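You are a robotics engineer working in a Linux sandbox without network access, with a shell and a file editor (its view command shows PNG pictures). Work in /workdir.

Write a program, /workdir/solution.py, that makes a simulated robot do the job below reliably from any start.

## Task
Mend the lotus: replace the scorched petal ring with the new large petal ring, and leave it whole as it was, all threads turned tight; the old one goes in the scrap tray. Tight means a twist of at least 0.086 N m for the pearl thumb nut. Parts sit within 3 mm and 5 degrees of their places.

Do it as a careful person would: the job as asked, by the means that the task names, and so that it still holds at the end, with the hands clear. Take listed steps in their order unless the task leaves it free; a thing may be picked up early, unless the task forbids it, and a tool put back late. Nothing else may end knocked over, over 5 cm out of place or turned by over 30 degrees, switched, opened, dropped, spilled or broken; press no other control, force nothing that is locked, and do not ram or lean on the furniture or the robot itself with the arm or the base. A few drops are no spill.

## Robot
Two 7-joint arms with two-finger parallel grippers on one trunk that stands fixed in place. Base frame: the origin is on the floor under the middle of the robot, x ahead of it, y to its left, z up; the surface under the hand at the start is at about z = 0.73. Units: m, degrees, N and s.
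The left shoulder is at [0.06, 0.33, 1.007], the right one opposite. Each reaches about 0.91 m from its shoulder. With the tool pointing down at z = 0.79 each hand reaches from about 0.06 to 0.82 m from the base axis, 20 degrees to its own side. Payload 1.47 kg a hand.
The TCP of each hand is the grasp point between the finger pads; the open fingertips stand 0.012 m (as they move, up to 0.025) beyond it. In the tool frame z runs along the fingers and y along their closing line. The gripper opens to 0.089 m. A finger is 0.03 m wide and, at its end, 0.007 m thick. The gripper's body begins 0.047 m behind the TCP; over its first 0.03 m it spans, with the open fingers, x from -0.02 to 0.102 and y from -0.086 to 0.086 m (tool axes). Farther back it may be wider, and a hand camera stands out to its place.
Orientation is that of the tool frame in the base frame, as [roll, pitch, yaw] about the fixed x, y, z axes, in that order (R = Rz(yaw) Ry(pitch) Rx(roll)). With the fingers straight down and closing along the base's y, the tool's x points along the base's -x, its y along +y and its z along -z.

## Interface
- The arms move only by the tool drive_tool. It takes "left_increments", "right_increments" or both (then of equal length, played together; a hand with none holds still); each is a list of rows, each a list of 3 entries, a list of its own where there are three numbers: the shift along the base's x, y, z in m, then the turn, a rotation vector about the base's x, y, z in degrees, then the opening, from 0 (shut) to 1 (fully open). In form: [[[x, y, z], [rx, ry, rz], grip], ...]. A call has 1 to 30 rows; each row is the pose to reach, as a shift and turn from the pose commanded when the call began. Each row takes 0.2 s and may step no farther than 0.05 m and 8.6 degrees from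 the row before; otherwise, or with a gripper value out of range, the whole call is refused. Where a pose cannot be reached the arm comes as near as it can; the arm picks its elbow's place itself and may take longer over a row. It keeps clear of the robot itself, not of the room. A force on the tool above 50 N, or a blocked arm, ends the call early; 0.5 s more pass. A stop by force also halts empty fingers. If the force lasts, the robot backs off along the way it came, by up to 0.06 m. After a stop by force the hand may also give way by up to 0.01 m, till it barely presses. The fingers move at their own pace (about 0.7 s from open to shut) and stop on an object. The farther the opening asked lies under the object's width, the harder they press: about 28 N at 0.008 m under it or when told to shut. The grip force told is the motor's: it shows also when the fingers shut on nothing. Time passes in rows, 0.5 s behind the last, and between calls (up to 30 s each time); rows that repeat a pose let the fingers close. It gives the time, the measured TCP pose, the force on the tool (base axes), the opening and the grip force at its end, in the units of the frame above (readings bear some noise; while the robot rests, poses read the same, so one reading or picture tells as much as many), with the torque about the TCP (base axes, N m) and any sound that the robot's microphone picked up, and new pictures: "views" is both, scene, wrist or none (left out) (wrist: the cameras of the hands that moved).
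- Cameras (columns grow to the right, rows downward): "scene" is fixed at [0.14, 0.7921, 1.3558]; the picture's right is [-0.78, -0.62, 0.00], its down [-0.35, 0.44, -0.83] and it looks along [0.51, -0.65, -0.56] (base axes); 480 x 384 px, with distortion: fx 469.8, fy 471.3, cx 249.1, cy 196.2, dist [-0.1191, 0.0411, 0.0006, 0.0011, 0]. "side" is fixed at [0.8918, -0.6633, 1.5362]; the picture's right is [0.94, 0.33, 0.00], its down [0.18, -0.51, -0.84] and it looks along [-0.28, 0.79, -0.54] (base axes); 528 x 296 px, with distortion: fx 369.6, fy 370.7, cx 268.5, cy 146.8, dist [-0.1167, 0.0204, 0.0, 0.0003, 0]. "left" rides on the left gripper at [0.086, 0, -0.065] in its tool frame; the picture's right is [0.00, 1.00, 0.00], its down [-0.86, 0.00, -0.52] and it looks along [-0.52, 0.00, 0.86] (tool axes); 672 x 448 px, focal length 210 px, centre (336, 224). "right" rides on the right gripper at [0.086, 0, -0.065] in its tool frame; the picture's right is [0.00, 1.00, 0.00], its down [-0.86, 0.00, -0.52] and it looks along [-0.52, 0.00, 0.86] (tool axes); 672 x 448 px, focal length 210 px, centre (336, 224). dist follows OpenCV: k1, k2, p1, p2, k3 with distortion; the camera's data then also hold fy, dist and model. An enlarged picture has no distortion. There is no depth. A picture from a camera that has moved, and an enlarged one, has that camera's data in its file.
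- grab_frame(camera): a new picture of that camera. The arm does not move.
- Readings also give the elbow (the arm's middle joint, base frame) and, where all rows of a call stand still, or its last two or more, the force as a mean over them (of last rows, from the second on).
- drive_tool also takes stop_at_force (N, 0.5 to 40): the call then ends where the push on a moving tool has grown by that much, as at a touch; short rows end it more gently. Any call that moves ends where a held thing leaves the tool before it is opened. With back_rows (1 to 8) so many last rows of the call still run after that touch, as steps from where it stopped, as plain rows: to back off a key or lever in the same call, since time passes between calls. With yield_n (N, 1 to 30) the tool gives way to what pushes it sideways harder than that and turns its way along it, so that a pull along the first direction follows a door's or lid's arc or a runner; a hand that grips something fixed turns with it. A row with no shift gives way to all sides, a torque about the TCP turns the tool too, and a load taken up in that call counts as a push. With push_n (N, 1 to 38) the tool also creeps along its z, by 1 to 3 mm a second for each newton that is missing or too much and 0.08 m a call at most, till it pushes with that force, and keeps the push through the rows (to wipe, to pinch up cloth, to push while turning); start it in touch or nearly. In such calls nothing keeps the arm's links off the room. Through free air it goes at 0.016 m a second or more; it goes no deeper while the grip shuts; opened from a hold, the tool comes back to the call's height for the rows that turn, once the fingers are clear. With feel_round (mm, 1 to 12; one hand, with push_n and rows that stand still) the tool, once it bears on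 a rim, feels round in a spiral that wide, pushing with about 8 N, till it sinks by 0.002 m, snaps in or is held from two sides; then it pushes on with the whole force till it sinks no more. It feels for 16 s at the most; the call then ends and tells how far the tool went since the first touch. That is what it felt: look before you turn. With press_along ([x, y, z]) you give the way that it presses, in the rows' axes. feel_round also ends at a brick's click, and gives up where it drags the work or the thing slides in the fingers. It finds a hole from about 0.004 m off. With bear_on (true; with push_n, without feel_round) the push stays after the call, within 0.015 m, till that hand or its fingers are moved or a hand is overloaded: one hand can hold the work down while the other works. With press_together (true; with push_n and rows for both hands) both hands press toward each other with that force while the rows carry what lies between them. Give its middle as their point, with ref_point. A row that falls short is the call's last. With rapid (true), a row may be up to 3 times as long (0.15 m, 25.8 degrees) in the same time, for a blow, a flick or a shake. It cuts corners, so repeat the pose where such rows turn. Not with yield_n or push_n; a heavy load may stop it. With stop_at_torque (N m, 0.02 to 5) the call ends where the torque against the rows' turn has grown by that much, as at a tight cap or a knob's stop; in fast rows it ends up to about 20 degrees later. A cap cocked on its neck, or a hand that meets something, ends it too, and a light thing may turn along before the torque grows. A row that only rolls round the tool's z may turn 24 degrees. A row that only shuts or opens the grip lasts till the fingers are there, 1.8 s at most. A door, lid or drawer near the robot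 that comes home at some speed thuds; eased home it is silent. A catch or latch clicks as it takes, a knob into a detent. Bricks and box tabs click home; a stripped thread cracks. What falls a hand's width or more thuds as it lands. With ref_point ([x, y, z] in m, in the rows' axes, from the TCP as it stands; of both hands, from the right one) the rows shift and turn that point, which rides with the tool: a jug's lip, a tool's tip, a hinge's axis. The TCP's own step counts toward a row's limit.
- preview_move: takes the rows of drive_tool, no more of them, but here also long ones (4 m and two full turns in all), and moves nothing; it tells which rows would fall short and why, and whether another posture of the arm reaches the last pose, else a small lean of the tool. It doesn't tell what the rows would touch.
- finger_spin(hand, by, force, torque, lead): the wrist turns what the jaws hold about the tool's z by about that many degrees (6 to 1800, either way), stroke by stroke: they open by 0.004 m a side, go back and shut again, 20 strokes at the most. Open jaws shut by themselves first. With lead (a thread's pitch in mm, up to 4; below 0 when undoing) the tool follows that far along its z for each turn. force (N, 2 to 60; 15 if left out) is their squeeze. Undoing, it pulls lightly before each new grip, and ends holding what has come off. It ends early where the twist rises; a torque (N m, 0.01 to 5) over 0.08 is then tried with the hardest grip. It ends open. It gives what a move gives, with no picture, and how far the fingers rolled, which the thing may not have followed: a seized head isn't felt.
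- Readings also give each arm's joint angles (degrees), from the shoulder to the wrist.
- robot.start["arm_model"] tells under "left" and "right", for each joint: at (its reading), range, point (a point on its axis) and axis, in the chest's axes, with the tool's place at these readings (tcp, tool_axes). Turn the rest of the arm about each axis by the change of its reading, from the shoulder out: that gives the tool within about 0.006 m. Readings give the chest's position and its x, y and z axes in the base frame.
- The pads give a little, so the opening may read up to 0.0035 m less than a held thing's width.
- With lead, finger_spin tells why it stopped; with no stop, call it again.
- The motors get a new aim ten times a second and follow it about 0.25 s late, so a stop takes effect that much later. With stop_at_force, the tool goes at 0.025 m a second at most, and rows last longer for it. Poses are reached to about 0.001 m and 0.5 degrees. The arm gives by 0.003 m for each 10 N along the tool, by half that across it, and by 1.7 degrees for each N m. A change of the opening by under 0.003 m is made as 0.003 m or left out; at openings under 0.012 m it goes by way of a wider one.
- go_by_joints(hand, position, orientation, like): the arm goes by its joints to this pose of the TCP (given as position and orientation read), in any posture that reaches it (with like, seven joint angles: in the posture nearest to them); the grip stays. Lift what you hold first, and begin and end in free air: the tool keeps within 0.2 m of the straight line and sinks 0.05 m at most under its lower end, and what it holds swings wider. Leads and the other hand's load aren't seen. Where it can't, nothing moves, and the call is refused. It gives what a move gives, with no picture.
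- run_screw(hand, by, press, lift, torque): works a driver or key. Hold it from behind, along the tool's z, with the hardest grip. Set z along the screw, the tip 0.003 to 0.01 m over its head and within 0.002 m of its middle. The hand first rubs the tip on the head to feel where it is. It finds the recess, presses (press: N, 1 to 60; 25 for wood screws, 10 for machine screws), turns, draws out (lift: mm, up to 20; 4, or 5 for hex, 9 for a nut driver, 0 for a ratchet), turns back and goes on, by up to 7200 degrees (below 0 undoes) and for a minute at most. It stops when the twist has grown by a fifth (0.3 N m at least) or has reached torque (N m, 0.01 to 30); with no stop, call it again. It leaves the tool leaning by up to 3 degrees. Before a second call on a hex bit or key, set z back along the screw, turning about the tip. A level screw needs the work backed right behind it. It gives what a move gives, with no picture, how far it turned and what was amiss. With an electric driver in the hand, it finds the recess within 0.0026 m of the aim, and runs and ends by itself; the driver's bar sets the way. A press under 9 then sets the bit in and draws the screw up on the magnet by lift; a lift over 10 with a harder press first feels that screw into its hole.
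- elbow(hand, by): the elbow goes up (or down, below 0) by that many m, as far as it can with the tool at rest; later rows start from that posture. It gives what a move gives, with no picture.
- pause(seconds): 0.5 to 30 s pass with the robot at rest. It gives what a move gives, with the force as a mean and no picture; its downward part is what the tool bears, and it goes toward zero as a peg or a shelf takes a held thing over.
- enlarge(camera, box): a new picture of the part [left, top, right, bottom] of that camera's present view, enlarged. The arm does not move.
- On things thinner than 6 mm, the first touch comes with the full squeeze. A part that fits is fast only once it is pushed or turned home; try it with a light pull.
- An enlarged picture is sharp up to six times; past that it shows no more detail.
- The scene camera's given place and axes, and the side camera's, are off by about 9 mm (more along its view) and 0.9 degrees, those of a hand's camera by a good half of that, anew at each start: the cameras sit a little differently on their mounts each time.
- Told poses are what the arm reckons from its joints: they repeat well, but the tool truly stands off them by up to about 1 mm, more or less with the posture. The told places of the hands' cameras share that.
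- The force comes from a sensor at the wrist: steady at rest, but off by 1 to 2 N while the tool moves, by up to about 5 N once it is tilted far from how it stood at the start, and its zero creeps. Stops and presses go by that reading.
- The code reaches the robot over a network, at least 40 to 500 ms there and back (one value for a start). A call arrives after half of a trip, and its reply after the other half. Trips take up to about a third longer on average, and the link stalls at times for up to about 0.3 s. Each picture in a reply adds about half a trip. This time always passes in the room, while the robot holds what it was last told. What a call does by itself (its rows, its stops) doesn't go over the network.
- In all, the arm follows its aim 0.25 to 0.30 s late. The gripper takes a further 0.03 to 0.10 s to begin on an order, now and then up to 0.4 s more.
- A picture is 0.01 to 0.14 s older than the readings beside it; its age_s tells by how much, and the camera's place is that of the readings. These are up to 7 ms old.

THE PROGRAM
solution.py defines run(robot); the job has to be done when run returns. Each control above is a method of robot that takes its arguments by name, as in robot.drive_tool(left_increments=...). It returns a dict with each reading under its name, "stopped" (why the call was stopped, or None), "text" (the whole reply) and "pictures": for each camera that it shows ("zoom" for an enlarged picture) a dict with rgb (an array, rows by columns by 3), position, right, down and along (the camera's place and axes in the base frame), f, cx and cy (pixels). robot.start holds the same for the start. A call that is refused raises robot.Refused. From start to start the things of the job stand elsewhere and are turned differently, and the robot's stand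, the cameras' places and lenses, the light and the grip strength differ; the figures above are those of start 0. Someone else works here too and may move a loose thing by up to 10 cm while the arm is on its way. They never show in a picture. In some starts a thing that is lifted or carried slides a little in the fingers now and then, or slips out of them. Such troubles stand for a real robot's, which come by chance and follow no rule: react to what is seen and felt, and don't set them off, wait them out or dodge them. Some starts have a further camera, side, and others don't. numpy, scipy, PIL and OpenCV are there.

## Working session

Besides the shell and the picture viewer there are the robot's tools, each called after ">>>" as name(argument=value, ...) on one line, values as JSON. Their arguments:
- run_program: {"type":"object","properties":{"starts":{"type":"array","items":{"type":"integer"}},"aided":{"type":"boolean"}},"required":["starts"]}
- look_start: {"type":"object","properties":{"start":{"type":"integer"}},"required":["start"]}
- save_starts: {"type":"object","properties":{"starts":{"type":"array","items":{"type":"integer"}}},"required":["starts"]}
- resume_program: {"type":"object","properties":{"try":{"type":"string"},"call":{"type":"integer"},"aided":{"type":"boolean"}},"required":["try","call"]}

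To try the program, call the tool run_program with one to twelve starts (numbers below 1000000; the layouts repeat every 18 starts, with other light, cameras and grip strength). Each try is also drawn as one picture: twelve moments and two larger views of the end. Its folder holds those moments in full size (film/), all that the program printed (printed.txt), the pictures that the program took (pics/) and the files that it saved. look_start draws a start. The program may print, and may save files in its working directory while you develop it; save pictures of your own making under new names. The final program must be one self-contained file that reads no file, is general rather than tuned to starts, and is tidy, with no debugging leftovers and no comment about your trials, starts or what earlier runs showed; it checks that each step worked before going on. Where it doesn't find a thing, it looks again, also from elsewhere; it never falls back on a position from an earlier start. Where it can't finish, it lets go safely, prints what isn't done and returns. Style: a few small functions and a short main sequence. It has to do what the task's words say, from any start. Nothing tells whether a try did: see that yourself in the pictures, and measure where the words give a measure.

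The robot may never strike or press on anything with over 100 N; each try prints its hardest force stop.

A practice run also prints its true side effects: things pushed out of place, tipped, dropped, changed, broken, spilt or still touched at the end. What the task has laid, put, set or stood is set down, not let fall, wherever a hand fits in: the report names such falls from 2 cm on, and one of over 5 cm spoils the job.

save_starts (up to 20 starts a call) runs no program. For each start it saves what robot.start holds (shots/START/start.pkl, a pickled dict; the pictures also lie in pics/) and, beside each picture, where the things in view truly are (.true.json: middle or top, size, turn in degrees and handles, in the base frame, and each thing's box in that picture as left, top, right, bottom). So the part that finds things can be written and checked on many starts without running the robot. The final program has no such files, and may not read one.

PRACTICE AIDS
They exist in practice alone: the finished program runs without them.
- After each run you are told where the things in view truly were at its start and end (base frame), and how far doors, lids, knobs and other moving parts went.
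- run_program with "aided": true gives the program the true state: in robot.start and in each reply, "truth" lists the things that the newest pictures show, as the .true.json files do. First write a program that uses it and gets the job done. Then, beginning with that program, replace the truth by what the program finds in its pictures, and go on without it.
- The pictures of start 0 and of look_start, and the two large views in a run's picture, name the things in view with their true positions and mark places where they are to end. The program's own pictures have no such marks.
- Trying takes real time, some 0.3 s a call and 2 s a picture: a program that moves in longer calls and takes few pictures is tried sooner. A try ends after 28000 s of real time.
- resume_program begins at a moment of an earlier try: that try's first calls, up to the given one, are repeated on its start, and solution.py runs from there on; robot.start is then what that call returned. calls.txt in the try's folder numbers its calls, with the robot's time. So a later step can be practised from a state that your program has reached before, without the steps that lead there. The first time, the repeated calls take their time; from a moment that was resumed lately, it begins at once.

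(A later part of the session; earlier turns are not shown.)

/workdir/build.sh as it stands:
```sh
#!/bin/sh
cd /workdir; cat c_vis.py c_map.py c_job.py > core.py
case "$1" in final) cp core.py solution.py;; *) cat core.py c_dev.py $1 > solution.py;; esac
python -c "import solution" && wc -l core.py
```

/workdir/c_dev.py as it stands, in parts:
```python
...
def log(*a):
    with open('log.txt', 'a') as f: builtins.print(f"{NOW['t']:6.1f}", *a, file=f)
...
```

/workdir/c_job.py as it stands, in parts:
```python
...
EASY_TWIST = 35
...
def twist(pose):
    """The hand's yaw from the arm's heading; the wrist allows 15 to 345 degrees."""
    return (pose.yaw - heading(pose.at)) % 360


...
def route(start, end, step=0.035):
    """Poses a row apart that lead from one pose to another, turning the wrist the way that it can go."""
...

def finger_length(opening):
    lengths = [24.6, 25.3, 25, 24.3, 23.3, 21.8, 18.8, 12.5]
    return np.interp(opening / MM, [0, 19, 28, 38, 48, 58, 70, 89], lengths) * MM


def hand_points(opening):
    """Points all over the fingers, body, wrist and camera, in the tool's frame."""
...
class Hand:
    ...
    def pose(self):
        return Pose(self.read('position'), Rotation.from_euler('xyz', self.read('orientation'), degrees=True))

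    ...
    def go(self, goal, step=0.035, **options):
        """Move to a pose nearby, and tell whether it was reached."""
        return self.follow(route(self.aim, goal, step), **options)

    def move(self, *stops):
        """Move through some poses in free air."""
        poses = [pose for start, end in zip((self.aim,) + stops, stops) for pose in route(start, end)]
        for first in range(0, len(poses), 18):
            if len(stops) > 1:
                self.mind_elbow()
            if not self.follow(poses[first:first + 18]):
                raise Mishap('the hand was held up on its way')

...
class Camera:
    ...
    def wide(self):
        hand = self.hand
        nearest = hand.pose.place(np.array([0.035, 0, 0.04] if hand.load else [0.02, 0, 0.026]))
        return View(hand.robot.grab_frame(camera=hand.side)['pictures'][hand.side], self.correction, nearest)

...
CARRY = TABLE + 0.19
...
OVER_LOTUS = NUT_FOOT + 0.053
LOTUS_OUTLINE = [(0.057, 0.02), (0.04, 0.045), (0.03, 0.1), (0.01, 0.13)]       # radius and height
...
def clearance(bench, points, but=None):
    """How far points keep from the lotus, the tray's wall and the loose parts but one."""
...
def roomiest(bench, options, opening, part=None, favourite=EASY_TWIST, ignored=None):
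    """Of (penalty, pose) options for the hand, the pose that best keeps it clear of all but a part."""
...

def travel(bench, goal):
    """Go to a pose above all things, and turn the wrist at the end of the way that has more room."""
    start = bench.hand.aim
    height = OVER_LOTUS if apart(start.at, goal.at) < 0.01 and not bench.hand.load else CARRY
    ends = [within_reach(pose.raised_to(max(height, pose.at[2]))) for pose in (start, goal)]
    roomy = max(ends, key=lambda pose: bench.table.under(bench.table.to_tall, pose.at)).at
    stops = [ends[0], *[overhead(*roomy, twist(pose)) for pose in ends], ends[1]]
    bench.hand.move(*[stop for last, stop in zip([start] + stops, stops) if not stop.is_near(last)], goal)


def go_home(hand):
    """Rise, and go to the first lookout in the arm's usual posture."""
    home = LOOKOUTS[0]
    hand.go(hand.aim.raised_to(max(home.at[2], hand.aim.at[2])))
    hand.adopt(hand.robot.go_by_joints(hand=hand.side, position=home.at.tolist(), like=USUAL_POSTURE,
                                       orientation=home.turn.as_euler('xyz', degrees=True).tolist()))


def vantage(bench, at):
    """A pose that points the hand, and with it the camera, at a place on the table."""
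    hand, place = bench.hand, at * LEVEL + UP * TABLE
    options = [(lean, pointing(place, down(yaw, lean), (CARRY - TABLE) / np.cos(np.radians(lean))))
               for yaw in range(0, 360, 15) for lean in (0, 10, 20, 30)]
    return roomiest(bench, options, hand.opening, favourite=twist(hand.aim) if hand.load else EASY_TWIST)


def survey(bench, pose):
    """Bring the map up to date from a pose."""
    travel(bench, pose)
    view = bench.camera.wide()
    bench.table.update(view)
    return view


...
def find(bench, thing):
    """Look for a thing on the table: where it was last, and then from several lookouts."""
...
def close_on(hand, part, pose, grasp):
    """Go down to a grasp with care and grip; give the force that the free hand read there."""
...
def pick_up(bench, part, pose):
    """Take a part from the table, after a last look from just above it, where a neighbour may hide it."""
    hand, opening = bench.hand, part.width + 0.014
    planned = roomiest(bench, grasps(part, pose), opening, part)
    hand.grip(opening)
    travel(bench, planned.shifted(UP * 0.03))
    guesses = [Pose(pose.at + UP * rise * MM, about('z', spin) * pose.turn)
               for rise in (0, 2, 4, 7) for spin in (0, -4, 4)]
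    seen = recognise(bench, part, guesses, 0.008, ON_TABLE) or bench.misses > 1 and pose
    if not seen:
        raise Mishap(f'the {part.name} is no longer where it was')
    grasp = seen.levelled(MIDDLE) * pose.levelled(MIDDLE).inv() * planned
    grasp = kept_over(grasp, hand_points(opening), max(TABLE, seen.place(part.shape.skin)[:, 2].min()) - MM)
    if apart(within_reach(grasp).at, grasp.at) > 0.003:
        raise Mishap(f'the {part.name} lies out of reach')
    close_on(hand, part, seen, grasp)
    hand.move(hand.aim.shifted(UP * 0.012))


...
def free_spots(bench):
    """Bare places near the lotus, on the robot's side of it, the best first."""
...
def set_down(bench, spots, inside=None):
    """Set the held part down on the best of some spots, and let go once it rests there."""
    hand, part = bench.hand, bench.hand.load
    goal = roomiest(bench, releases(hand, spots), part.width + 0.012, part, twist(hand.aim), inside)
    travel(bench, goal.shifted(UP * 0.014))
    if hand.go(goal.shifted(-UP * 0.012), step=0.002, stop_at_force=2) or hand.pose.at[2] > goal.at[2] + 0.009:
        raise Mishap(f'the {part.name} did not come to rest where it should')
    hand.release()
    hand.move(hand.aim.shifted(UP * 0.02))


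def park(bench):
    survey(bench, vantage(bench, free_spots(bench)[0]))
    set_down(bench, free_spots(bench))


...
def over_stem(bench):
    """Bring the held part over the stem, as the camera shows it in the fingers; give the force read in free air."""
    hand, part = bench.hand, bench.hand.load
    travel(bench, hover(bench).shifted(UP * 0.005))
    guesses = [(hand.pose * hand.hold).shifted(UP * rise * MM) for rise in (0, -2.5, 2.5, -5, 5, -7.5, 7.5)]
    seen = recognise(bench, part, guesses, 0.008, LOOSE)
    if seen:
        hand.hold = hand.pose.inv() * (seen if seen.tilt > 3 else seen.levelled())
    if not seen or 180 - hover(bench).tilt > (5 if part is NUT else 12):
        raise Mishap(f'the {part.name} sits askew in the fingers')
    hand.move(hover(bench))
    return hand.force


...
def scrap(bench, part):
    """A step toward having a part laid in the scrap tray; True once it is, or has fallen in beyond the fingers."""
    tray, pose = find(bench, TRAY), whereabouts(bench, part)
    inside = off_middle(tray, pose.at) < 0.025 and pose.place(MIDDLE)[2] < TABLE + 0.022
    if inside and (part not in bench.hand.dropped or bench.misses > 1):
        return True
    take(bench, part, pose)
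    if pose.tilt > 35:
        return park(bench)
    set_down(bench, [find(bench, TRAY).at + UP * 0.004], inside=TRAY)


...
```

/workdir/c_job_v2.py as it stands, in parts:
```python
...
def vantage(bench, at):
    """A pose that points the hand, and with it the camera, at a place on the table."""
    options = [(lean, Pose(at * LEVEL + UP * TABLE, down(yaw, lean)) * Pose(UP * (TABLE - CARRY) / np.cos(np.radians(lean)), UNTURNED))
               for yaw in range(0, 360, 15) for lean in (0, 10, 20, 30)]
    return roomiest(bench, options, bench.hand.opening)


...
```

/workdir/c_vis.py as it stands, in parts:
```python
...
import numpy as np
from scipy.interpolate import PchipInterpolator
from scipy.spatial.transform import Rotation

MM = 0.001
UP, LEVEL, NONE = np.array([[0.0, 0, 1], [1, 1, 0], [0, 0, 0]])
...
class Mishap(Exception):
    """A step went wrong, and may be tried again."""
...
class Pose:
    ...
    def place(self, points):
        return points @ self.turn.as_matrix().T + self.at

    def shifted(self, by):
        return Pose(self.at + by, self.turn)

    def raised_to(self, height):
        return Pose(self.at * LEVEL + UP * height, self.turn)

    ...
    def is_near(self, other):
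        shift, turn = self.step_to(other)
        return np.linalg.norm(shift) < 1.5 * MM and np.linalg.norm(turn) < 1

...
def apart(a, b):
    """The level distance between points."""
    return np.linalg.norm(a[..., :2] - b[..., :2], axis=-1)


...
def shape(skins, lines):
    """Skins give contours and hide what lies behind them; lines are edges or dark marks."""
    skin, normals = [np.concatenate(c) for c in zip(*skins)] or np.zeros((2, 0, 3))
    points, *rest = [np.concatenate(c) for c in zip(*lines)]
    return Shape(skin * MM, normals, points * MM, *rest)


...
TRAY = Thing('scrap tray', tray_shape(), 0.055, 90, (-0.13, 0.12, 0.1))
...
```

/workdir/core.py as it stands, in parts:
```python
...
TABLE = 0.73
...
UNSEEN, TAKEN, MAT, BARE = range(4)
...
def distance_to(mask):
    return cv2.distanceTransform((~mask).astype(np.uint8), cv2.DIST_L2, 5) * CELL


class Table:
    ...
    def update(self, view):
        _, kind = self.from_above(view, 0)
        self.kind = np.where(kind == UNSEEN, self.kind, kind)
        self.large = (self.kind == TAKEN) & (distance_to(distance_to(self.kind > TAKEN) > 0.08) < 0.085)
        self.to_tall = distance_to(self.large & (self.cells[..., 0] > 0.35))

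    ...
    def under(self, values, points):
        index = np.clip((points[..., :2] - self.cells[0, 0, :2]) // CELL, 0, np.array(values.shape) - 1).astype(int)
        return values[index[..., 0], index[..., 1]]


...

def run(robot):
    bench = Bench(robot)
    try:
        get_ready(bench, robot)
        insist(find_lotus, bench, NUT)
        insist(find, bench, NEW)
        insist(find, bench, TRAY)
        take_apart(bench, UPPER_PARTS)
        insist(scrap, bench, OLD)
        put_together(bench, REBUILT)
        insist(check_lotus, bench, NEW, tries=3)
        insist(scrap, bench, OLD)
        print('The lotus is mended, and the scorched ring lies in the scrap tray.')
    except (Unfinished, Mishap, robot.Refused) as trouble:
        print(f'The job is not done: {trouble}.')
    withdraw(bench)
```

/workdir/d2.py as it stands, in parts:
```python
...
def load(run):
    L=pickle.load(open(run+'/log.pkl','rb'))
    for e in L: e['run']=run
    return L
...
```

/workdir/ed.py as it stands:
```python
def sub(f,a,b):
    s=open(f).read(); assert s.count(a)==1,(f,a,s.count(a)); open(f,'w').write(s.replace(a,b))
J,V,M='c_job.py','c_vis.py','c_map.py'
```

>>> run_program(starts=[55,57,51,39,42,46], aided=true)

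```text
start 55: the program ran to its end; ended at 703 s after 459 calls; force stops 0; side effects: none; picture: runs/037_start55/film.png
truly, at the start (base frame, m): large petal ring middle [0.592, 0.103, 0.739], turned -9.0 degrees; silver petal ring middle [0.698, 0.08, 0.804], turned -67.0 degrees; small petal ring middle [0.698, 0.08, 0.813], turned -90.0 degrees; gilt stamen crown middle [0.698, 0.08, 0.822], turned -67.0 degrees; jade seed pod middle [0.698, 0.08, 0.831], turned -90.0 degrees; pearl thumb nut middle [0.698, 0.08, 0.851], turned -90.0 degrees; scorched petal ring middle [0.698, 0.08, 0.795], turned -90.0 degrees; scrap dish top [0.665, -0.042, 0.734], turned -79.0 degrees
truly, at the end (base frame, m): large petal ring middle [0.698, 0.08, 0.795], turned -1.0 degrees; silver petal ring middle [0.698, 0.08, 0.804], turned -115.0 degrees; small petal ring middle [0.698, 0.08, 0.813], turned -93.0 degrees; gilt stamen crown middle [0.698, 0.08, 0.822], turned -87.0 degrees; jade seed pod middle [0.698, 0.08, 0.831], turned -95.0 degrees; pearl thumb nut middle [0.698, 0.08, 0.851], turned 111.0 degrees; scorched petal ring middle [0.663, -0.041, 0.743], turned -53.0 degrees; scrap dish top [0.665, -0.042, 0.734], turned -79.0 degrees; scrap tray middle [0.665, -0.042, 0.742], turned -79.0 degrees
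666.6 The lotus is mended, and the scorched ring lies in the scrap tray.
695.9 YAWS [116.0, -90.0, -83.0, -90.0, -112.0, 0.0] zero -0.03 TWIST 0.03/116 0.09/115 0.10/115 0.11/114 0.07/114 0.12/113 0.16/113 0.08/112 0.10/112 0.09/112 0.08/111 0.10/111 0.08/111 0.09/111

start 57: the program ran to its end; ended at 433 s after 255 calls; force stops 0; side effects: lotus small on the floor; picture: runs/037_start57/film.png
truly, at the start (base frame, m): large petal ring middle [0.68, 0.299, 0.741], turned -130.0 degrees; silver petal ring middle [0.648, 0.13, 0.804], turned -67.0 degrees; small petal ring middle [0.648, 0.13, 0.813], turned -90.0 degrees; gilt stamen crown middle [0.648, 0.13, 0.822], turned -67.0 degrees; jade seed pod middle [0.648, 0.13, 0.831], turned -90.0 degrees; pearl thumb nut middle [0.648, 0.13, 0.851], turned -90.0 degrees; scorched petal ring middle [0.648, 0.13, 0.795], turned -90.0 degrees; scrap dish top [0.767, 0.104, 0.734], turned 148.0 degrees; long roller middle [0.625, -0.191, 0.761], turned -180.0 degrees; index card middle [0.26, 0.67, 0.926], turned 0.0 degrees; roller rest middle [0.66, -0.19, 0.746], turned -90.0 degrees; short roller middle [0.697, -0.18, 0.761], turned -180.0 degrees
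truly, at the end (base frame, m): large petal ring middle [0.68, 0.299, 0.741], turned -130.0 degrees; silver petal ring middle [0.648, 0.13, 0.804], turned -67.0 degrees; small petal ring middle [0.197, -0.348, 0.009], turned 140.0 degrees; gilt stamen crown middle [0.488, 0.066, 0.739], turned -75.0 degrees; jade seed pod middle [0.559, 0.028, 0.739], turned -107.0 degrees; pearl thumb nut middle [0.513, 0.142, 0.741], turned 134.0 degrees; scorched petal ring middle [0.648, 0.13, 0.795], turned -90.0 degrees; scrap dish top [0.767, 0.104, 0.734], turned 148.0 degrees; scrap tray middle [0.767, 0.104, 0.742], turned 148.0 degrees; long roller middle [0.625, -0.191, 0.761], turned -180.0 degrees
280.9 the small petal ring slipped out of the fingers; trying again
419.3 The job is not done: the small petal ring is not to be seen.

start 51: the program ran to its end; ended at 736 s after 456 calls; force stops 0; side effects: none; picture: runs/037_start51/film.png
truly, at the start (base frame, m): large petal ring middle [0.741, 0.09, 0.739], turned 103.0 degrees; silver petal ring middle [0.598, 0.08, 0.804], turned -67.0 degrees; small petal ring middle [0.598, 0.08, 0.813], turned -90.0 degrees; gilt stamen crown middle [0.598, 0.08, 0.822], turned -67.0 degrees; jade seed pod middle [0.598, 0.08, 0.831], turned -90.0 degrees; pearl thumb nut middle [0.598, 0.08, 0.851], turned -90.0 degrees; scorched petal ring middle [0.598, 0.08, 0.795], turned -90.0 degrees; scrap dish top [0.549, -0.031, 0.734], turned -86.0 degrees; long roller middle [0.575, -0.241, 0.761], turned -180.0 degrees; scrap tray middle [0.549, -0.031, 0.742], turned -86.0 degrees
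truly, at the end (base frame, m): large petal ring middle [0.598, 0.08, 0.795], turned 89.0 degrees; silver petal ring middle [0.598, 0.08, 0.804], turned -70.0 degrees; small petal ring middle [0.598, 0.08, 0.813], turned -93.0 degrees; gilt stamen crown middle [0.598, 0.08, 0.822], turned -71.0 degrees; jade seed pod middle [0.598, 0.08, 0.831], turned -94.0 degrees; pearl thumb nut middle [0.598, 0.08, 0.851], turned 141.0 degrees; scorched petal ring middle [0.549, -0.032, 0.743], turned -68.0 degrees; scrap dish top [0.549, -0.031, 0.734], turned -86.0 degrees; long roller middle [0.575, -0.241, 0.761], turned -180.0 degrees; scrap tray middle [0.549, -0.031, 0.742], turned -86.0 degrees; roller rest middle [0.61, -0.24, 0.746], turned -90.0 degrees; short roller middle [0.647, -0.23, 0.761], turned -180.0 degrees
699.8 The lotus is mended, and the scorched ring lies in the scrap tray.
730.5 YAWS [145.0, -91.0, -68.0, -90.0, -68.0, 90.0] zero 0.0 TWIST 0.15/144 0.15/144 0.12/143 0.12/143 0.09/143 0.18/142 0.10/142 0.10/141 0.10/141 0.09/141 0.09/141 0.11/141 0.07/141 0.09/141

start 39: the program ran to its end; ended at 788 s after 507 calls; force stops 0; side effects: none; picture: runs/037_start39/film.png
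truly, at the start (base frame, m): large petal ring middle [0.68, 0.299, 0.741], turned -130.0 degrees; silver petal ring middle [0.648, 0.13, 0.804], turned -67.0 degrees; small petal ring middle [0.648, 0.13, 0.813], turned -90.0 degrees; gilt stamen crown middle [0.648, 0.13, 0.822], turned -67.0 degrees; jade seed pod middle [0.648, 0.13, 0.831], turned -90.0 degrees; pearl thumb nut middle [0.648, 0.13, 0.851], turned -90.0 degrees; scorched petal ring middle [0.648, 0.13, 0.795], turned -90.0 degrees; scrap dish top [0.767, 0.104, 0.734], turned 148.0 degrees; long roller middle [0.625, -0.191, 0.761], turned -180.0 degrees; roller rest middle [0.66, -0.19, 0.746], turned -90.0 degrees
truly, at the end (base frame, m): large petal ring middle [0.648, 0.13, 0.795], turned -136.0 degrees; silver petal ring middle [0.648, 0.13, 0.804], turned -114.0 degrees; small petal ring middle [0.648, 0.13, 0.813], turned -92.0 degrees; gilt stamen crown middle [0.648, 0.13, 0.822], turned -55.0 degrees; jade seed pod middle [0.648, 0.13, 0.831], turned -92.0 degrees; pearl thumb nut middle [0.648, 0.13, 0.851], turned 153.0 degrees; scorched petal ring middle [0.765, 0.103, 0.743], turned -97.0 degrees; scrap dish top [0.767, 0.104, 0.734], turned 148.0 degrees; scrap tray middle [0.767, 0.104, 0.742], turned 148.0 degrees; long roller middle [0.625, -0.191, 0.761], turned -180.0 degrees
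294.0 the silver petal ring slipped out of the fingers; trying again
752.5 The lotus is mended, and the scorched ring lies in the scrap tray.
782.0 YAWS [155.0, -90.0, -53.0, -91.0, -112.0, -135.0] zero 0.0 TWIST 0.13/155 0.11/155 0.10/155 0.08/154 0.12/154 0.11/154 0.08/154 0.09/154 0.08/153 0.06/153 0.02/153 0.03/153 0.05/153 0.08/153

start 42: the program ran to its end; ended at 714 s after 464 calls; force stops 0; side effects: none; picture: runs/037_start42/film.png
truly, at the start (base frame, m): large petal ring middle [0.579, 0.264, 0.741], turned -156.0 degrees; silver petal ring middle [0.598, 0.08, 0.804], turned -67.0 degrees; small petal ring middle [0.598, 0.08, 0.813], turned -90.0 degrees; gilt stamen crown middle [0.598, 0.08, 0.822], turned -67.0 degrees; jade seed pod middle [0.598, 0.08, 0.831], turned -90.0 degrees; pearl thumb nut middle [0.598, 0.08, 0.851], turned -90.0 degrees; scorched petal ring middle [0.598, 0.08, 0.795], turned -90.0 degrees; scrap dish top [0.696, 0.025, 0.734], turned -104.0 degrees; long roller middle [0.575, -0.241, 0.761], turned -180.0 degrees; short roller middle [0.647, -0.23, 0.761], turned -180.0 degrees; index card middle [0.21, 0.62, 0.926], turned 0.0 degrees; roller rest middle [0.61, -0.24, 0.746], turned -90.0 degrees; scrap tray middle [0.696, 0.025, 0.742], turned -104.0 degrees
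truly, at the end (base frame, m): large petal ring middle [0.598, 0.08, 0.795], turned 179.0 degrees; silver petal ring middle [0.598, 0.08, 0.804], turned -70.0 degrees; small petal ring middle [0.598, 0.08, 0.813], turned -94.0 degrees; gilt stamen crown middle [0.598, 0.08, 0.822], turned -72.0 degrees; jade seed pod middle [0.598, 0.08, 0.831], turned -95.0 degrees; pearl thumb nut middle [0.598, 0.08, 0.851], turned 135.0 degrees; scorched petal ring middle [0.697, 0.026, 0.743], turned -82.0 degrees; scrap dish top [0.696, 0.025, 0.734], turned -104.0 degrees; long roller middle [0.575, -0.241, 0.761], turned -180.0 degrees; scrap tray middle [0.696, 0.025, 0.742], turned -104.0 degrees; roller rest middle [0.61, -0.24, 0.746], turned -90.0 degrees; short roller middle [0.647, -0.23, 0.761], turned -180.0 degrees
681.3 The lotus is mended, and the scorched ring lies in the scrap tray.
708.4 YAWS [141.0, -90.0, -68.0, -90.0, -67.0, 180.0] zero 0.0 TWIST 0.15/140 0.11/140 0.17/139 0.13/139 0.13/138 0.11/138 0.19/137 0.14/137 0.11/136 0.11/136 0.12/135 0.13/135 0.15/135 0.11/135

start 46: the program ran to its end; ended at 934 s after 509 calls; force stops 0; side effects: none; picture: runs/037_start46/film.png
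truly, at the start (base frame, m): large petal ring middle [0.708, 0.135, 0.739], turned 0.0 degrees; silver petal ring middle [0.598, 0.08, 0.804], turned -67.0 degrees; small petal ring middle [0.598, 0.08, 0.813], turned -90.0 degrees; gilt stamen crown middle [0.598, 0.08, 0.822], turned -67.0 degrees; jade seed pod middle [0.598, 0.08, 0.831], turned -90.0 degrees; pearl thumb nut middle [0.598, 0.08, 0.851], turned -90.0 degrees; scorched petal ring middle [0.598, 0.08, 0.795], turned -90.0 degrees; scrap dish top [0.493, 0.01, 0.734], turned -87.0 degrees; long roller middle [0.575, -0.241, 0.761], turned -180.0 degrees; scrap tray middle [0.493, 0.01, 0.742], turned -87.0 degrees
truly, at the end (base frame, m): large petal ring middle [0.598, 0.08, 0.795], turned -46.0 degrees; silver petal ring middle [0.598, 0.08, 0.804], turned -70.0 degrees; small petal ring middle [0.598, 0.08, 0.813], turned -93.0 degrees; gilt stamen crown middle [0.598, 0.08, 0.822], turned -71.0 degrees; jade seed pod middle [0.598, 0.08, 0.831], turned -93.0 degrees; pearl thumb nut middle [0.598, 0.08, 0.851], turned 79.0 degrees; scorched petal ring middle [0.494, 0.01, 0.743], turned -67.0 degrees; scrap dish top [0.493, 0.01, 0.734], turned -87.0 degrees; scrap tray middle [0.493, 0.01, 0.742], turned -87.0 degrees; long roller middle [0.575, -0.241, 0.761], turned -180.0 degrees; roller rest middle [0.61, -0.24, 0.746], turned -90.0 degrees; short roller middle [0.647, -0.23, 0.761], turned -180.0 degrees
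484.1 the silver petal ring is no longer where it was; trying again
887.2 The lotus is mended, and the scorched ring lies in the scrap tray.
927.9 YAWS [84.0, -89.0, -68.0, -90.0, -67.0, -45.0] zero 0.0 TWIST 0.11/83 0.18/83 0.14/82 0.16/82 0.14/81 0.09/81 0.15/81 0.08/80 0.12/80 0.11/80 0.11/80 0.12/80 0.07/79 0.09/79
```

```bash
cd /workdir && grep -B22 'PRINT.*slipped' runs/037_start57/log.txt | cut -c1-170; echo; grep -B8 'PRINT.*slipped' runs/037_start39/log.txt | cut -c1-170; grep -A30 'PRINT.*slipped' runs/037_start39/log.txt | grep see | head -5 | cut -c1-170; ls x_*.py
```

```text
 253.3     . d 13 [0.4861 0.0656 0.7666] [179.9 0.0 -164.8] [0.3 0.1 0.3] 0.0291 18.8 [39, 24, -7, 121, 5, 35, -136] TOUCH
 254.6     . d 2 [0.4862 0.0656 0.7667] [179.9 0.0 -164.8] [0.4 0.0 0.0] 0.0403 0.1  
 255.6     . d 1 [0.4864 0.0665 0.7865] [179.9 0.0 -164.8] [0.1 0.3 0.0] 0.0403 0.2  
 255.6 > clear stamen crown
 255.6   best (486.1 65.7 920.0 y-0.0 t180.0) twist 32 z [ 0.  0. -1.] awk 0 0.0s
 255.6 > survey
 257.9     . d 8 [0.4855 0.0659 0.9203] [180.0 0.0 179.8] [0.3 0.0 -0.1] 0.0403 0.1  
 257.9   wide 025_wide
 257.9   see 026 stamen crown OK 0.53 (486.2 66.8 728.8 y0.1 t0.3) ERR -1.8 0.8 -1.2 yaw 0.1 truetilt 0 n=276 5.2s
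 257.9 > clear small petal ring
 265.9     . d 2 [0.4855 0.0659 0.92] [179.9 -0.1 179.8] [0.2 0.0 -0.1] 0.0473 0.1  
 268.5     . d 9 [0.6467 0.1308 0.8929] [-179.7 -0.3 -164.0] [0.1 -0.1 0.1] 0.0473 0.0 [27, 33, -11, 84, 7, 64, -149] 
 268.5   see 027 small petal ring OK 0.59 (646.8 130.4 803.3 y-0.0 t0.7) ERR -1.1 0.4 -0.7 yaw -0.0 truetilt 0 n=9 0.8s
 268.5 > take_off small petal ring
 270.5     . d 1 [0.6469 0.1309 0.8926] [-179.9 0.0 -157.4] [0.3 0.2 0.2] 0.0473 0.0  
 273.4     . d 11 [0.6466 0.1298 0.8391] [-179.9 -0.1 -157.5] [0.0 0.2 0.1] 0.0473 0.1 [28, 37, -13, 87, 9, 57, -144] 
 274.9     . d 2 [0.6467 0.1297 0.8393] [-179.9 -0.1 -157.5] [0.0 0.3 0.0] 0.0351 18.4  
 277.6     . d 10 [0.6468 0.1301 0.8877] [-179.9 0.0 -157.5] [0.2 0.3 -0.3] 0.0351 18.9 [28, 34, -12, 84, 8, 63, -143] 
 277.6 > park
 277.6   best (492.0 -18.0 920.0 y-0.0 t180.0) twist 39 z [ 0.  0. -1.] awk 0 0.0s
 277.6 > survey
 280.9     . d 12 [0.4916 -0.0186 0.9206] [-180.0 0.0 179.7] [-0.4 -0.2 -0.2] 0.0317 0.1 [44, 19, -6, 101, 2, 61, -143] STOP stopped in row 12 (left hand): the held thing
 280.9 PRINT the small petal ring slipped out of the fingers; trying again

 283.4     . d 3 [0.6466 0.1299 0.8934] [-179.9 0.0 -179.7] [0.4 0.0 0.3] 0.0572 0.1  
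 286.6     . d 13 [0.6464 0.1307 0.828] [-180.0 0.0 -179.8] [0.2 0.4 0.5] 0.0572 0.2 [8, 38, 14, 88, -10, 55, -155] 
 287.8     . d 2 [0.6464 0.1307 0.8284] [-180.0 0.0 -179.8] [0.4 0.2 0.6] 0.0448 18.1  
 290.8     . d 12 [0.6462 0.1308 0.8864] [-179.9 0.0 -179.8] [0.3 0.2 -0.1] 0.0448 18.1 [8, 34, 15, 84, -9, 63, -156] 
 290.8 > park
 290.8   best (440.0 0.0 920.0 y-15.0 t180.0) twist 26 z [ 0. -0. -1.] awk 1 0.0s
 290.8 > survey
 294.0     . d 13 [0.4397 0.0002 0.9205] [179.9 0.0 165.2] [0.3 0.3 0.2] 0.0408 0.1 [15, 10, 27, 114, -6, 57, -150] STOP stopped in row 13 (left hand): the held thing lef
 294.0 PRINT the silver petal ring slipped out of the fingers; trying again
 302.4   see 026 silver petal ring NO 0.26 (640.4 129.5 797.9 y0.4 t7.7) ERR 264.1 269.8 67.9 yaw -11.6 truetilt 0 n=11 1.9s
 305.2   see 027 silver petal ring NO 0.24 (640.1 129.0 798.9 y0.2 t9.2) ERR 263.6 269.5 68.9 yaw -11.8 truetilt 0 n=209 5.6s
 313.4   see 028 silver petal ring NO 0.26 (644.6 119.2 804.0 y44.6 t3.4) ERR 269.0 258.9 74.0 yaw -12.4 truetilt 0 n=209 5.8s
 323.1   see 030 silver petal ring NO 0.03 (461.7 -11.2 749.6 y43.4 t179.6) ERR 86.8 128.8 19.6 yaw -13.6 truetilt 0 n=22 1.3s
 323.1   see 031 silver petal ring OK 0.66 (372.7 -141.6 726.5 y12.3 t0.4) ERR -2.2 -1.6 -3.5 yaw 0.3 truetilt 0 n=22 1.3s
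x_drop.py
x_flip.py
x_slide.py
x_torque.py
x_torque2.py
x_verify.py
```

View /workdir/runs/037_start57/film.png

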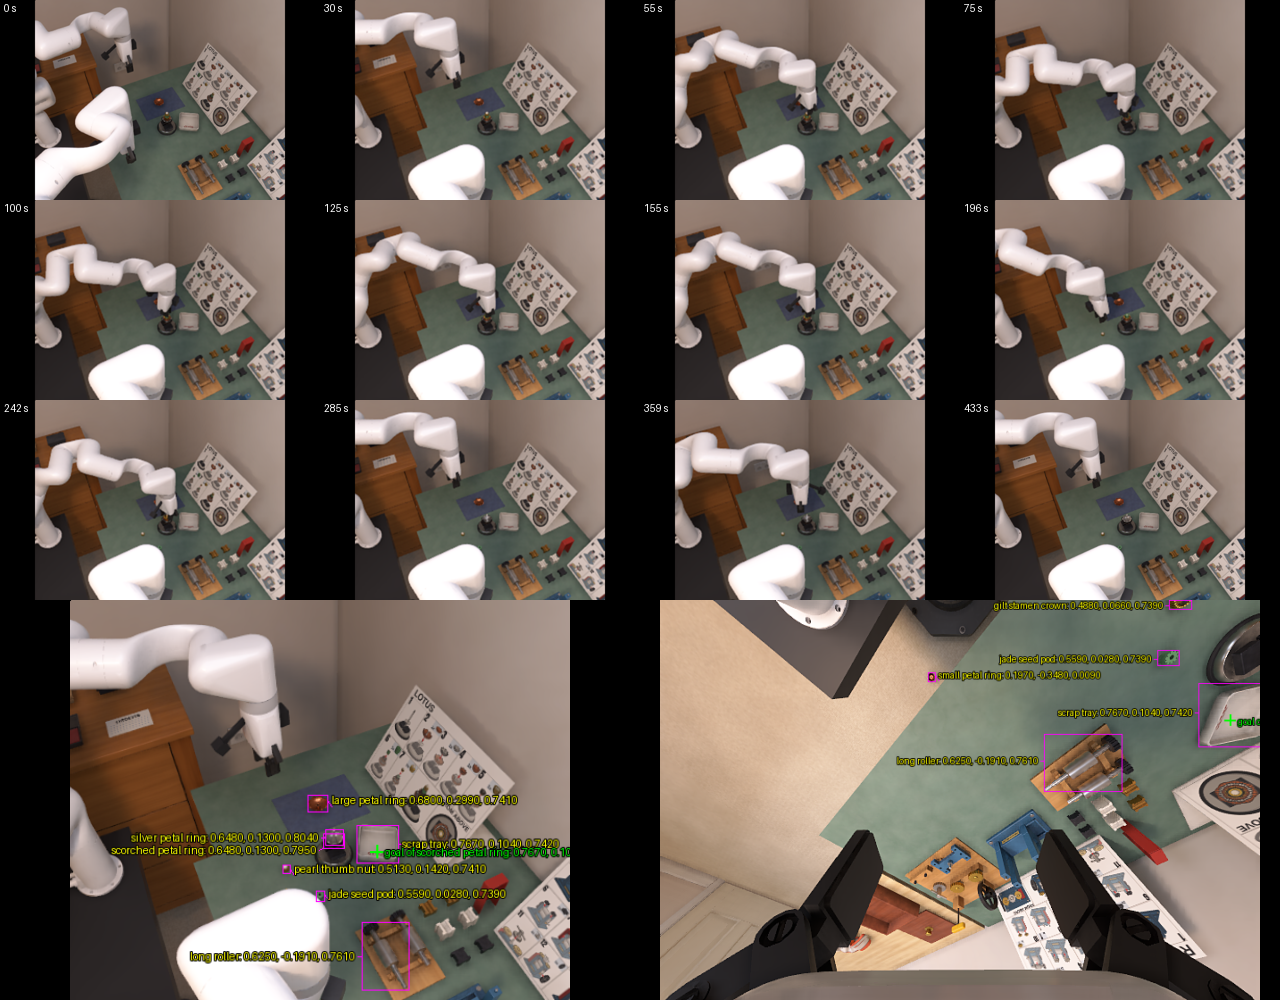

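```bash
cd /workdir && cp c_job.py c_job_v6.py && cp c_vis.py c_vis_v6.py && python - <<'EOF'
from ed import *
sub('c_vis.py', "from scipy.interpolate import PchipInterpolator\n", "from scipy.interpolate import PchipInterpolator\nfrom scipy.ndimage import maximum_filter1d\n")
sub(J, '''def finger_length(opening):''', '''def tour(stops, step=0.035):
    """The routes from each of some poses to the next."""
    return [pose for start, end in zip(stops, stops[1:]) if not end.is_near(start) for pose in route(start, end, step)]


def finger_length(opening):''')
sub(J, '''        poses = [pose for start, end in zip((self.aim,) + stops, stops) for pose in route(start, end)]
''', '''        poses = tour((self.aim,) + stops) or stops[-1:]
''')
sub(J, '''def travel(bench, goal):
    """Go to a pose above all things, and turn the wrist at the end of the way that has more room."""
    start = bench.hand.aim
    height = OVER_LOTUS if apart(start.at, goal.at) < 0.01 and not bench.hand.load else CARRY
''', '''def lowered(bench, poses):
    """The poses of a way, each as low as the hand and its part can pass over what stands on the table."""
    hand, table = bench.hand, bench.table
    hull = np.r_[hand_points(hand.opening), hand.hold.place(hand.load.shape.skin[::37])]
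    points = np.array([pose.place(hull) for pose in poses])
    to_clutter = distance_to((table.kind == TAKEN) & (clearance(bench, table.cells) > 0.025))
    tops = [top * (apart(points, bench.stem) < radius + 0.02) for radius, top in LOTUS_OUTLINE]
    tops += [top * (table.under(gaps, points) < 0.02) for gaps, top in ((to_clutter, 0.06), (table.to_tall, 0.3))]
    spare = (points[..., 2] - TABLE - np.max(tops, 0, initial=0.024) - 0.01).min(1).clip(0)
    heights = maximum_filter1d([pose.at[2] for pose in poses] - spare, 3)
    return [pose.raised_to(height) for pose, height in zip(poses, heights)]


def travel(bench, goal):
    """Go to a pose over all things, low and slowly with a part, and turn the wrist at the roomier end of the way."""
    hand, start = bench.hand, bench.hand.aim
    height = OVER_LOTUS if apart(start.at, goal.at) < 0.01 and not hand.load else CARRY
''')
sub(J, '''    bench.hand.move(*[stop for last, stop in zip([start] + stops, stops) if not stop.is_near(last)], goal)
''', '''    if hand.load and min(start.tilt, goal.tilt) > 155:
        stops = lowered(bench, stops[:1] + tour(stops, 0.015))
    hand.move(*stops, goal)
''')
sub(J, '''    hand, place = bench.hand, at * LEVEL + UP * TABLE
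''', '''    place = at * LEVEL + UP * TABLE
''')
sub(J, '''    return roomiest(bench, options, hand.opening, favourite=twist(hand.aim) if hand.load else EASY_TWIST)
''', '''    return roomiest(bench, options, bench.hand.opening)
''')
sub(J, '''    close_on(hand, part, seen, grasp)
    hand.move(hand.aim.shifted(UP * 0.012))
''', '''    close_on(hand, part, seen, grasp)
    hand.move(hand.aim.shifted(UP * 0.028))
''')
sub(J, '''    travel(bench, goal.shifted(UP * 0.014))
    if hand.go(goal.shifted(-UP * 0.012)''', '''    travel(bench, goal.shifted(UP * 0.024))
    if hand.go(goal.shifted(-UP * 0.012)''')
sub(J, '''    survey(bench, vantage(bench, free_spots(bench)[0]))
    set_down(bench, free_spots(bench))
''', '''    set_down(bench, free_spots(bench))
''')
sub(J, '''        raise Mishap(f'the {part.name} sits askew in the fingers')
''', '''        park(bench)
        raise Mishap(f'the {part.name} sat askew in the fingers')
''')
sub(J, '''    set_down(bench, [find(bench, TRAY).at + UP * 0.004], inside=TRAY)
''', '''    set_down(bench, [tray.at + UP * 0.004], inside=TRAY)
''')
sub(J, '''    go_home(hand)
    if hand.load:
        park(bench)
''', '''    go_home(hand)
    if hand.load:
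        bench.table.update(bench.camera.wide())
        park(bench)
''')
EOF
grep -n "\.move(" c_job.py; cat x_drop.py; cat x_slide.py
```

```text
304:    hand.move(*stops, goal)
461:    hand.move(grasp.raised_to(hand.aim.at[2]))
466:        hand.move(hand.pose.shifted(UP * 1.3 * MM))
506:    hand.move(hand.aim.shifted(UP * 0.028))
527:    hand.move(hand.aim.shifted(UP * 0.03))
573:    hand.move(hand.aim.shifted(UP * 0.02))
599:    hand.move(hover(bench))
630:    hand.move(hand.aim.raised_to(OVER_LOTUS))
719:    hand.move(hand.aim.raised_to(OVER_LOTUS))


def MAIN(robot):
    rng = np.random.default_rng(int(abs(robot.start['left_position'][0] * 1e4 + robot.start['left_position'][1] * 1e7)) + SEED)
    bench = Bench(robot); hand = bench.hand
    get_ready(bench, robot)
    insist(find_lotus, bench, NUT)
    insist(find, bench, NEW)
    insist(find, bench, TRAY)
    def drop(part):
        spot = free_spots(bench)[0]
        kind = rng.choice(['lean', 'flat', 'flat', 'stem'])
        if kind == 'lean':
            travel(bench, Pose(spot, down(heading(spot) + 90, -rng.uniform(35, 60))).raised_to(TABLE + rng.uniform(0.06, 0.1)))
        elif kind == 'stem':
            travel(bench, hand.aim.raised_to(rng.uniform(0.89, 0.92)).shifted(rng.normal(0, 0.002, 3)))
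        else:
            travel(bench, overhead(*(bench.stem + (spot - bench.stem) * rng.uniform(0.05, 1))[:2], CARRY))
        bench.last[part] = hand.pose * hand.hold
        hand.release(); robot.pause(seconds=2); hand.dropped.add(part)
        log('DROP', part.name, kind)
        recover(bench, part)
    for part in (NUT, POD, CROWN, SMALL, SILVER, OLD):
        try:
            take(bench, part, whereabouts(bench, part))
            drop(part)
        except Mishap as e:
            log('MISHAP', e); recover(bench, part)
        try:
            insist(scrap if part is OLD else clear, bench, part)
            log('RESULT', part.name, 'ok', truth(part))
        except Unfinished as e:
            print('RESULT', part.name, 'FAILED', e)
            if hand.load: hand.release()
    withdraw(bench)
SEED = 2


def MAIN(robot):
    rng = np.random.default_rng(int(abs(robot.start['left_position'][0] * 1e4 + robot.start['left_position'][1] * 1e7)) + 4)
    bench = Bench(robot); hand = bench.hand
    get_ready(bench, robot)
    insist(find_lotus, bench, NUT)
    insist(find, bench, NEW)
    insist(find, bench, TRAY)
    insist(clear, bench, NUT)
    spot = free_spots(bench)[0]
    out = unit((spot - bench.stem) * LEVEL); side = np.cross(UP, out)
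    foot = bench.stem * LEVEL + UP * TABLE
    insist(lambda b, p: take(b, p, find(b, p)) or True, bench, NEW); set_down(bench, [foot + out * 0.103])
    def let_go(part):
        bench.last[part] = hand.pose * hand.hold
        hand.load = None; hand.grip(part.width + 0.004); robot.pause(seconds=1); hand.move(hand.aim.shifted(UP * 0.04)); recover(bench, part)
    for part, topple in ((POD, False), (POD, True), (NUT, True), (CROWN, False)):
        try:
            take(bench, part, whereabouts(bench, part))
            if topple:
                spot = free_spots(bench)[0]
                goal = roomiest(bench, [(0, Pose(spot, down(y, -60)).raised_to(TABLE + 0.05)) for y in range(0, 360, 15)], part.width + 0.012, part)
                travel(bench, goal); let_go(part)
                take(bench, part, whereabouts(bench, part))
            ring = bench.last[NEW].at
            out = unit((ring - bench.stem) * LEVEL); side = np.cross(UP, out) * rng.choice([-1, 1])
            spot = foot + unit(out * 0.066 + side * 0.025) * (0.058 + part.radius)
            goals = [(0, Pose(spot - (down(y).apply(hand.hold.place(MIDDLE))) * LEVEL, down(y)).raised_to(TABLE + 0.049)) for y in rng.uniform(0, 360, 6)]
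            travel(bench, roomiest(bench, goals, part.width + 0.004, part)); let_go(part)
            log('DROP', part.name, topple)
            bench.misses = 0
            insist(clear, bench, part)
            log('RESULT', part.name, 'ok', truth(part))
            find(bench, NEW)
        except (Unfinished, Mishap) as e:
            print('RESULT', part.name, 'FAILED', e)
            recover(bench, part)
    withdraw(bench)
```

```bash
cd /workdir && python - <<'EOF'
from ed import *
sub(J, '''    return [pose for start, end in zip(stops, stops[1:]) if not end.is_near(start) for pose in route(start, end, step)]
''', '''    return [pose for start, end in zip(stops, stops[1:]) for pose in route(start, end, step)]
''')
sub(J, '''        poses = tour((self.aim,) + stops) or stops[-1:]
''', '''        poses = tour((self.aim,) + stops)
''')
sub(J, '''    hand.move(*stops, goal)
''', '''    hand.move(*[stop for last, stop in zip([start] + stops, stops) if not stop.is_near(last)], goal)
''')
sub('c_dev.py', "def run(robot):\n", '''_lowered = lowered
def lowered(bench, poses):
    t0 = time.process_time(); out = _lowered(bench, poses); h = bench.hand
    log('  profile', ' '.join(f"{apart(p.at, bench.stem)*100:.0f}:{((p * h.hold).at[2]-TABLE)*100:.0f}" for p in out), f'{time.process_time()-t0:.1f}s')
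    return out
def run(robot):
''')
EOF
./build.sh && sed -n '/^def lowered/,/^def go_home/p' c_job.py; awk 'length > 120 {print FILENAME": "FNR}' core.py
```

```text
1337 core.py
def lowered(bench, poses):
    """The poses of a way, each as low as the hand and its part can pass over what stands on the table."""
    hand, table = bench.hand, bench.table
    hull = np.r_[hand_points(hand.opening), hand.hold.place(hand.load.shape.skin[::37])]
    points = np.array([pose.place(hull) for pose in poses])
    to_clutter = distance_to((table.kind == TAKEN) & (clearance(bench, table.cells) > 0.025))
    tops = [top * (apart(points, bench.stem) < radius + 0.02) for radius, top in LOTUS_OUTLINE]
    tops += [top * (table.under(gaps, points) < 0.02) for gaps, top in ((to_clutter, 0.06), (table.to_tall, 0.3))]
    spare = (points[..., 2] - TABLE - np.max(tops, 0, initial=0.024) - 0.01).min(1).clip(0)
    heights = maximum_filter1d([pose.at[2] for pose in poses] - spare, 3)
    return [pose.raised_to(height) for pose, height in zip(poses, heights)]


def travel(bench, goal):
    """Go to a pose over all things, low and slowly with a part, and turn the wrist at the roomier end of the way."""
    hand, start = bench.hand, bench.hand.aim
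    height = OVER_LOTUS if apart(start.at, goal.at) < 0.01 and not hand.load else CARRY
    ends = [within_reach(pose.raised_to(max(height, pose.at[2]))) for pose in (start, goal)]
    roomy = max(ends, key=lambda pose: bench.table.under(bench.table.to_tall, pose.at)).at
    stops = [ends[0], *[overhead(*roomy, twist(pose)) for pose in ends], ends[1]]
    if hand.load and min(start.tilt, goal.tilt) > 155:
        stops = lowered(bench, stops[:1] + tour(stops, 0.015))
    hand.move(*[stop for last, stop in zip([start] + stops, stops) if not stop.is_near(last)], goal)


def go_home(hand):
```

>>> run_program(starts=[57,58,52,55], aided=true)

```text
start 57: the program ran to its end; ended at 783 s after 458 calls; force stops 0; side effects: none; picture: runs/038_start57/film.png
truly, at the start (base frame, m): large petal ring middle [0.68, 0.299, 0.741], turned -130.0 degrees; silver petal ring middle [0.648, 0.13, 0.804], turned -67.0 degrees; small petal ring middle [0.648, 0.13, 0.813], turned -90.0 degrees; gilt stamen crown middle [0.648, 0.13, 0.822], turned -67.0 degrees; jade seed pod middle [0.648, 0.13, 0.831], turned -90.0 degrees; pearl thumb nut middle [0.648, 0.13, 0.851], turned -90.0 degrees; scorched petal ring middle [0.648, 0.13, 0.795], turned -90.0 degrees; scrap dish top [0.767, 0.104, 0.734], turned 148.0 degrees; long roller middle [0.625, -0.191, 0.761], turned -180.0 degrees; index card middle [0.26, 0.67, 0.926], turned 0.0 degrees; roller rest middle [0.66, -0.19, 0.746], turned -90.0 degrees; short roller middle [0.697, -0.18, 0.761], turned -180.0 degrees
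truly, at the end (base frame, m): large petal ring middle [0.648, 0.13, 0.795], turned -135.0 degrees; silver petal ring middle [0.648, 0.13, 0.804], turned -68.0 degrees; small petal ring middle [0.648, 0.13, 0.813], turned -90.0 degrees; gilt stamen crown middle [0.648, 0.13, 0.822], turned -68.0 degrees; jade seed pod middle [0.648, 0.13, 0.831], turned -90.0 degrees; pearl thumb nut middle [0.648, 0.13, 0.851], turned 160.0 degrees; scorched petal ring middle [0.767, 0.103, 0.743], turned -98.0 degrees; scrap dish top [0.767, 0.104, 0.734], turned 148.0 degrees; scrap tray middle [0.767, 0.104, 0.742], turned 148.0 degrees; long roller middle [0.625, -0.191, 0.761], turned -180.0 degrees
217.4 the seed pod slipped out of the fingers; trying again
483.1 the small petal ring is no longer where it was; trying again
776.3 The lotus is mended, and the scorched ring lies in the scrap tray.

start 58: the program ran to its end; ended at 736 s after 426 calls; force stops 0; side effects: none; picture: runs/038_start58/film.png
truly, at the start (base frame, m): large petal ring middle [0.588, 0.265, 0.741], turned -158.0 degrees; silver petal ring middle [0.598, 0.08, 0.804], turned -67.0 degrees; small petal ring middle [0.598, 0.08, 0.813], turned -90.0 degrees; gilt stamen crown middle [0.598, 0.08, 0.822], turned -67.0 degrees; jade seed pod middle [0.598, 0.08, 0.831], turned -90.0 degrees; pearl thumb nut middle [0.598, 0.08, 0.851], turned -90.0 degrees; scorched petal ring middle [0.598, 0.08, 0.795], turned -90.0 degrees; scrap dish top [0.699, 0.036, 0.734], turned 174.0 degrees; long roller middle [0.575, -0.241, 0.761], turned -180.0 degrees; short roller middle [0.647, -0.23, 0.761], turned -180.0 degrees; roller rest middle [0.61, -0.24, 0.746], turned -90.0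 degrees; index card middle [0.21, 0.62, 0.926], turned 0.0 degrees
truly, at the end (base frame, m): large petal ring middle [0.598, 0.08, 0.795], turned 179.0 degrees; silver petal ring middle [0.598, 0.08, 0.804], turned -68.0 degrees; small petal ring middle [0.598, 0.08, 0.813], turned -45.0 degrees; gilt stamen crown middle [0.598, 0.08, 0.822], turned -68.0 degrees; jade seed pod middle [0.598, 0.08, 0.831], turned -90.0 degrees; pearl thumb nut middle [0.598, 0.08, 0.851], turned 139.0 degrees; scorched petal ring middle [0.696, 0.036, 0.743], turned 23.0 degrees; scrap dish top [0.699, 0.036, 0.734], turned 174.0 degrees; long roller middle [0.575, -0.241, 0.761], turned -180.0 degrees; scrap tray middle [0.699, 0.036, 0.742], turned 174.0 degrees; roller rest middle [0.61, -0.24, 0.746], turned -90.0 degrees; short roller middle [0.647, -0.23, 0.761], turned -180.0 degrees
729.0 The lotus is mended, and the scorched ring lies in the scrap tray.

start 52: the program ran to its end; ended at 855 s after 491 calls; force stops 0; side effects: none; picture: runs/038_start52/film.png
truly, at the start (base frame, m): large petal ring middle [0.776, 0.088, 0.739], turned 145.0 degrees; silver petal ring middle [0.648, 0.08, 0.804], turned -67.0 degrees; small petal ring middle [0.648, 0.08, 0.813], turned -90.0 degrees; gilt stamen crown middle [0.648, 0.08, 0.822], turned -67.0 degrees; jade seed pod middle [0.648, 0.08, 0.831], turned -90.0 degrees; pearl thumb nut middle [0.648, 0.08, 0.851], turned -90.0 degrees; scorched petal ring middle [0.648, 0.08, 0.795], turned -90.0 degrees; scrap dish top [0.667, -0.041, 0.734], turned -90.0 degrees; long roller middle [0.625, -0.241, 0.761], turned -180.0 degrees
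truly, at the end (base frame, m): large petal ring middle [0.648, 0.08, 0.795], turned 0.0 degrees; silver petal ring middle [0.648, 0.08, 0.804], turned -68.0 degrees; small petal ring middle [0.648, 0.08, 0.813], turned -91.0 degrees; gilt stamen crown middle [0.648, 0.08, 0.822], turned -68.0 degrees; jade seed pod middle [0.648, 0.08, 0.831], turned -163.0 degrees; pearl thumb nut middle [0.648, 0.08, 0.851], turned 85.0 degrees; scorched petal ring middle [0.664, -0.04, 0.743], turned -67.0 degrees; scrap dish top [0.667, -0.041, 0.734], turned -90.0 degrees; long roller middle [0.625, -0.241, 0.761], turned -180.0 degrees; scrap tray middle [0.667, -0.041, 0.742], turned -90.0 degrees
258.9 the small petal ring slipped out of the fingers; trying again
410.9 the new petal ring lies out of reach; trying again
460.5 the new petal ring sat askew in the fingers; trying again
846.4 The lotus is mended, and the scorched ring lies in the scrap tray.

start 55: the program ran to its end; ended at 686 s after 412 calls; force stops 0; side effects: none; picture: runs/038_start55/film.png
truly, at the start (base frame, m): large petal ring middle [0.592, 0.103, 0.739], turned -9.0 degrees; silver petal ring middle [0.698, 0.08, 0.804], turned -67.0 degrees; small petal ring middle [0.698, 0.08, 0.813], turned -90.0 degrees; gilt stamen crown middle [0.698, 0.08, 0.822], turned -67.0 degrees; jade seed pod middle [0.698, 0.08, 0.831], turned -90.0 degrees; pearl thumb nut middle [0.698, 0.08, 0.851], turned -90.0 degrees; scorched petal ring middle [0.698, 0.08, 0.795], turned -90.0 degrees; scrap dish top [0.665, -0.042, 0.734], turned -79.0 degrees
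truly, at the end (base frame, m): large petal ring middle [0.698, 0.08, 0.795], turned 0.0 degrees; silver petal ring middle [0.698, 0.08, 0.804], turned -23.0 degrees; small petal ring middle [0.698, 0.08, 0.813], turned -90.0 degrees; gilt stamen crown middle [0.698, 0.08, 0.822], turned -83.0 degrees; jade seed pod middle [0.698, 0.08, 0.831], turned -92.0 degrees; pearl thumb nut middle [0.698, 0.08, 0.851], turned 113.0 degrees; scorched petal ring middle [0.664, -0.041, 0.743], turned -53.0 degrees; scrap dish top [0.665, -0.042, 0.734], turned -79.0 degrees; scrap tray middle [0.665, -0.042, 0.742], turned -79.0 degrees
678.8 The lotus is mended, and the scorched ring lies in the scrap tray.
```

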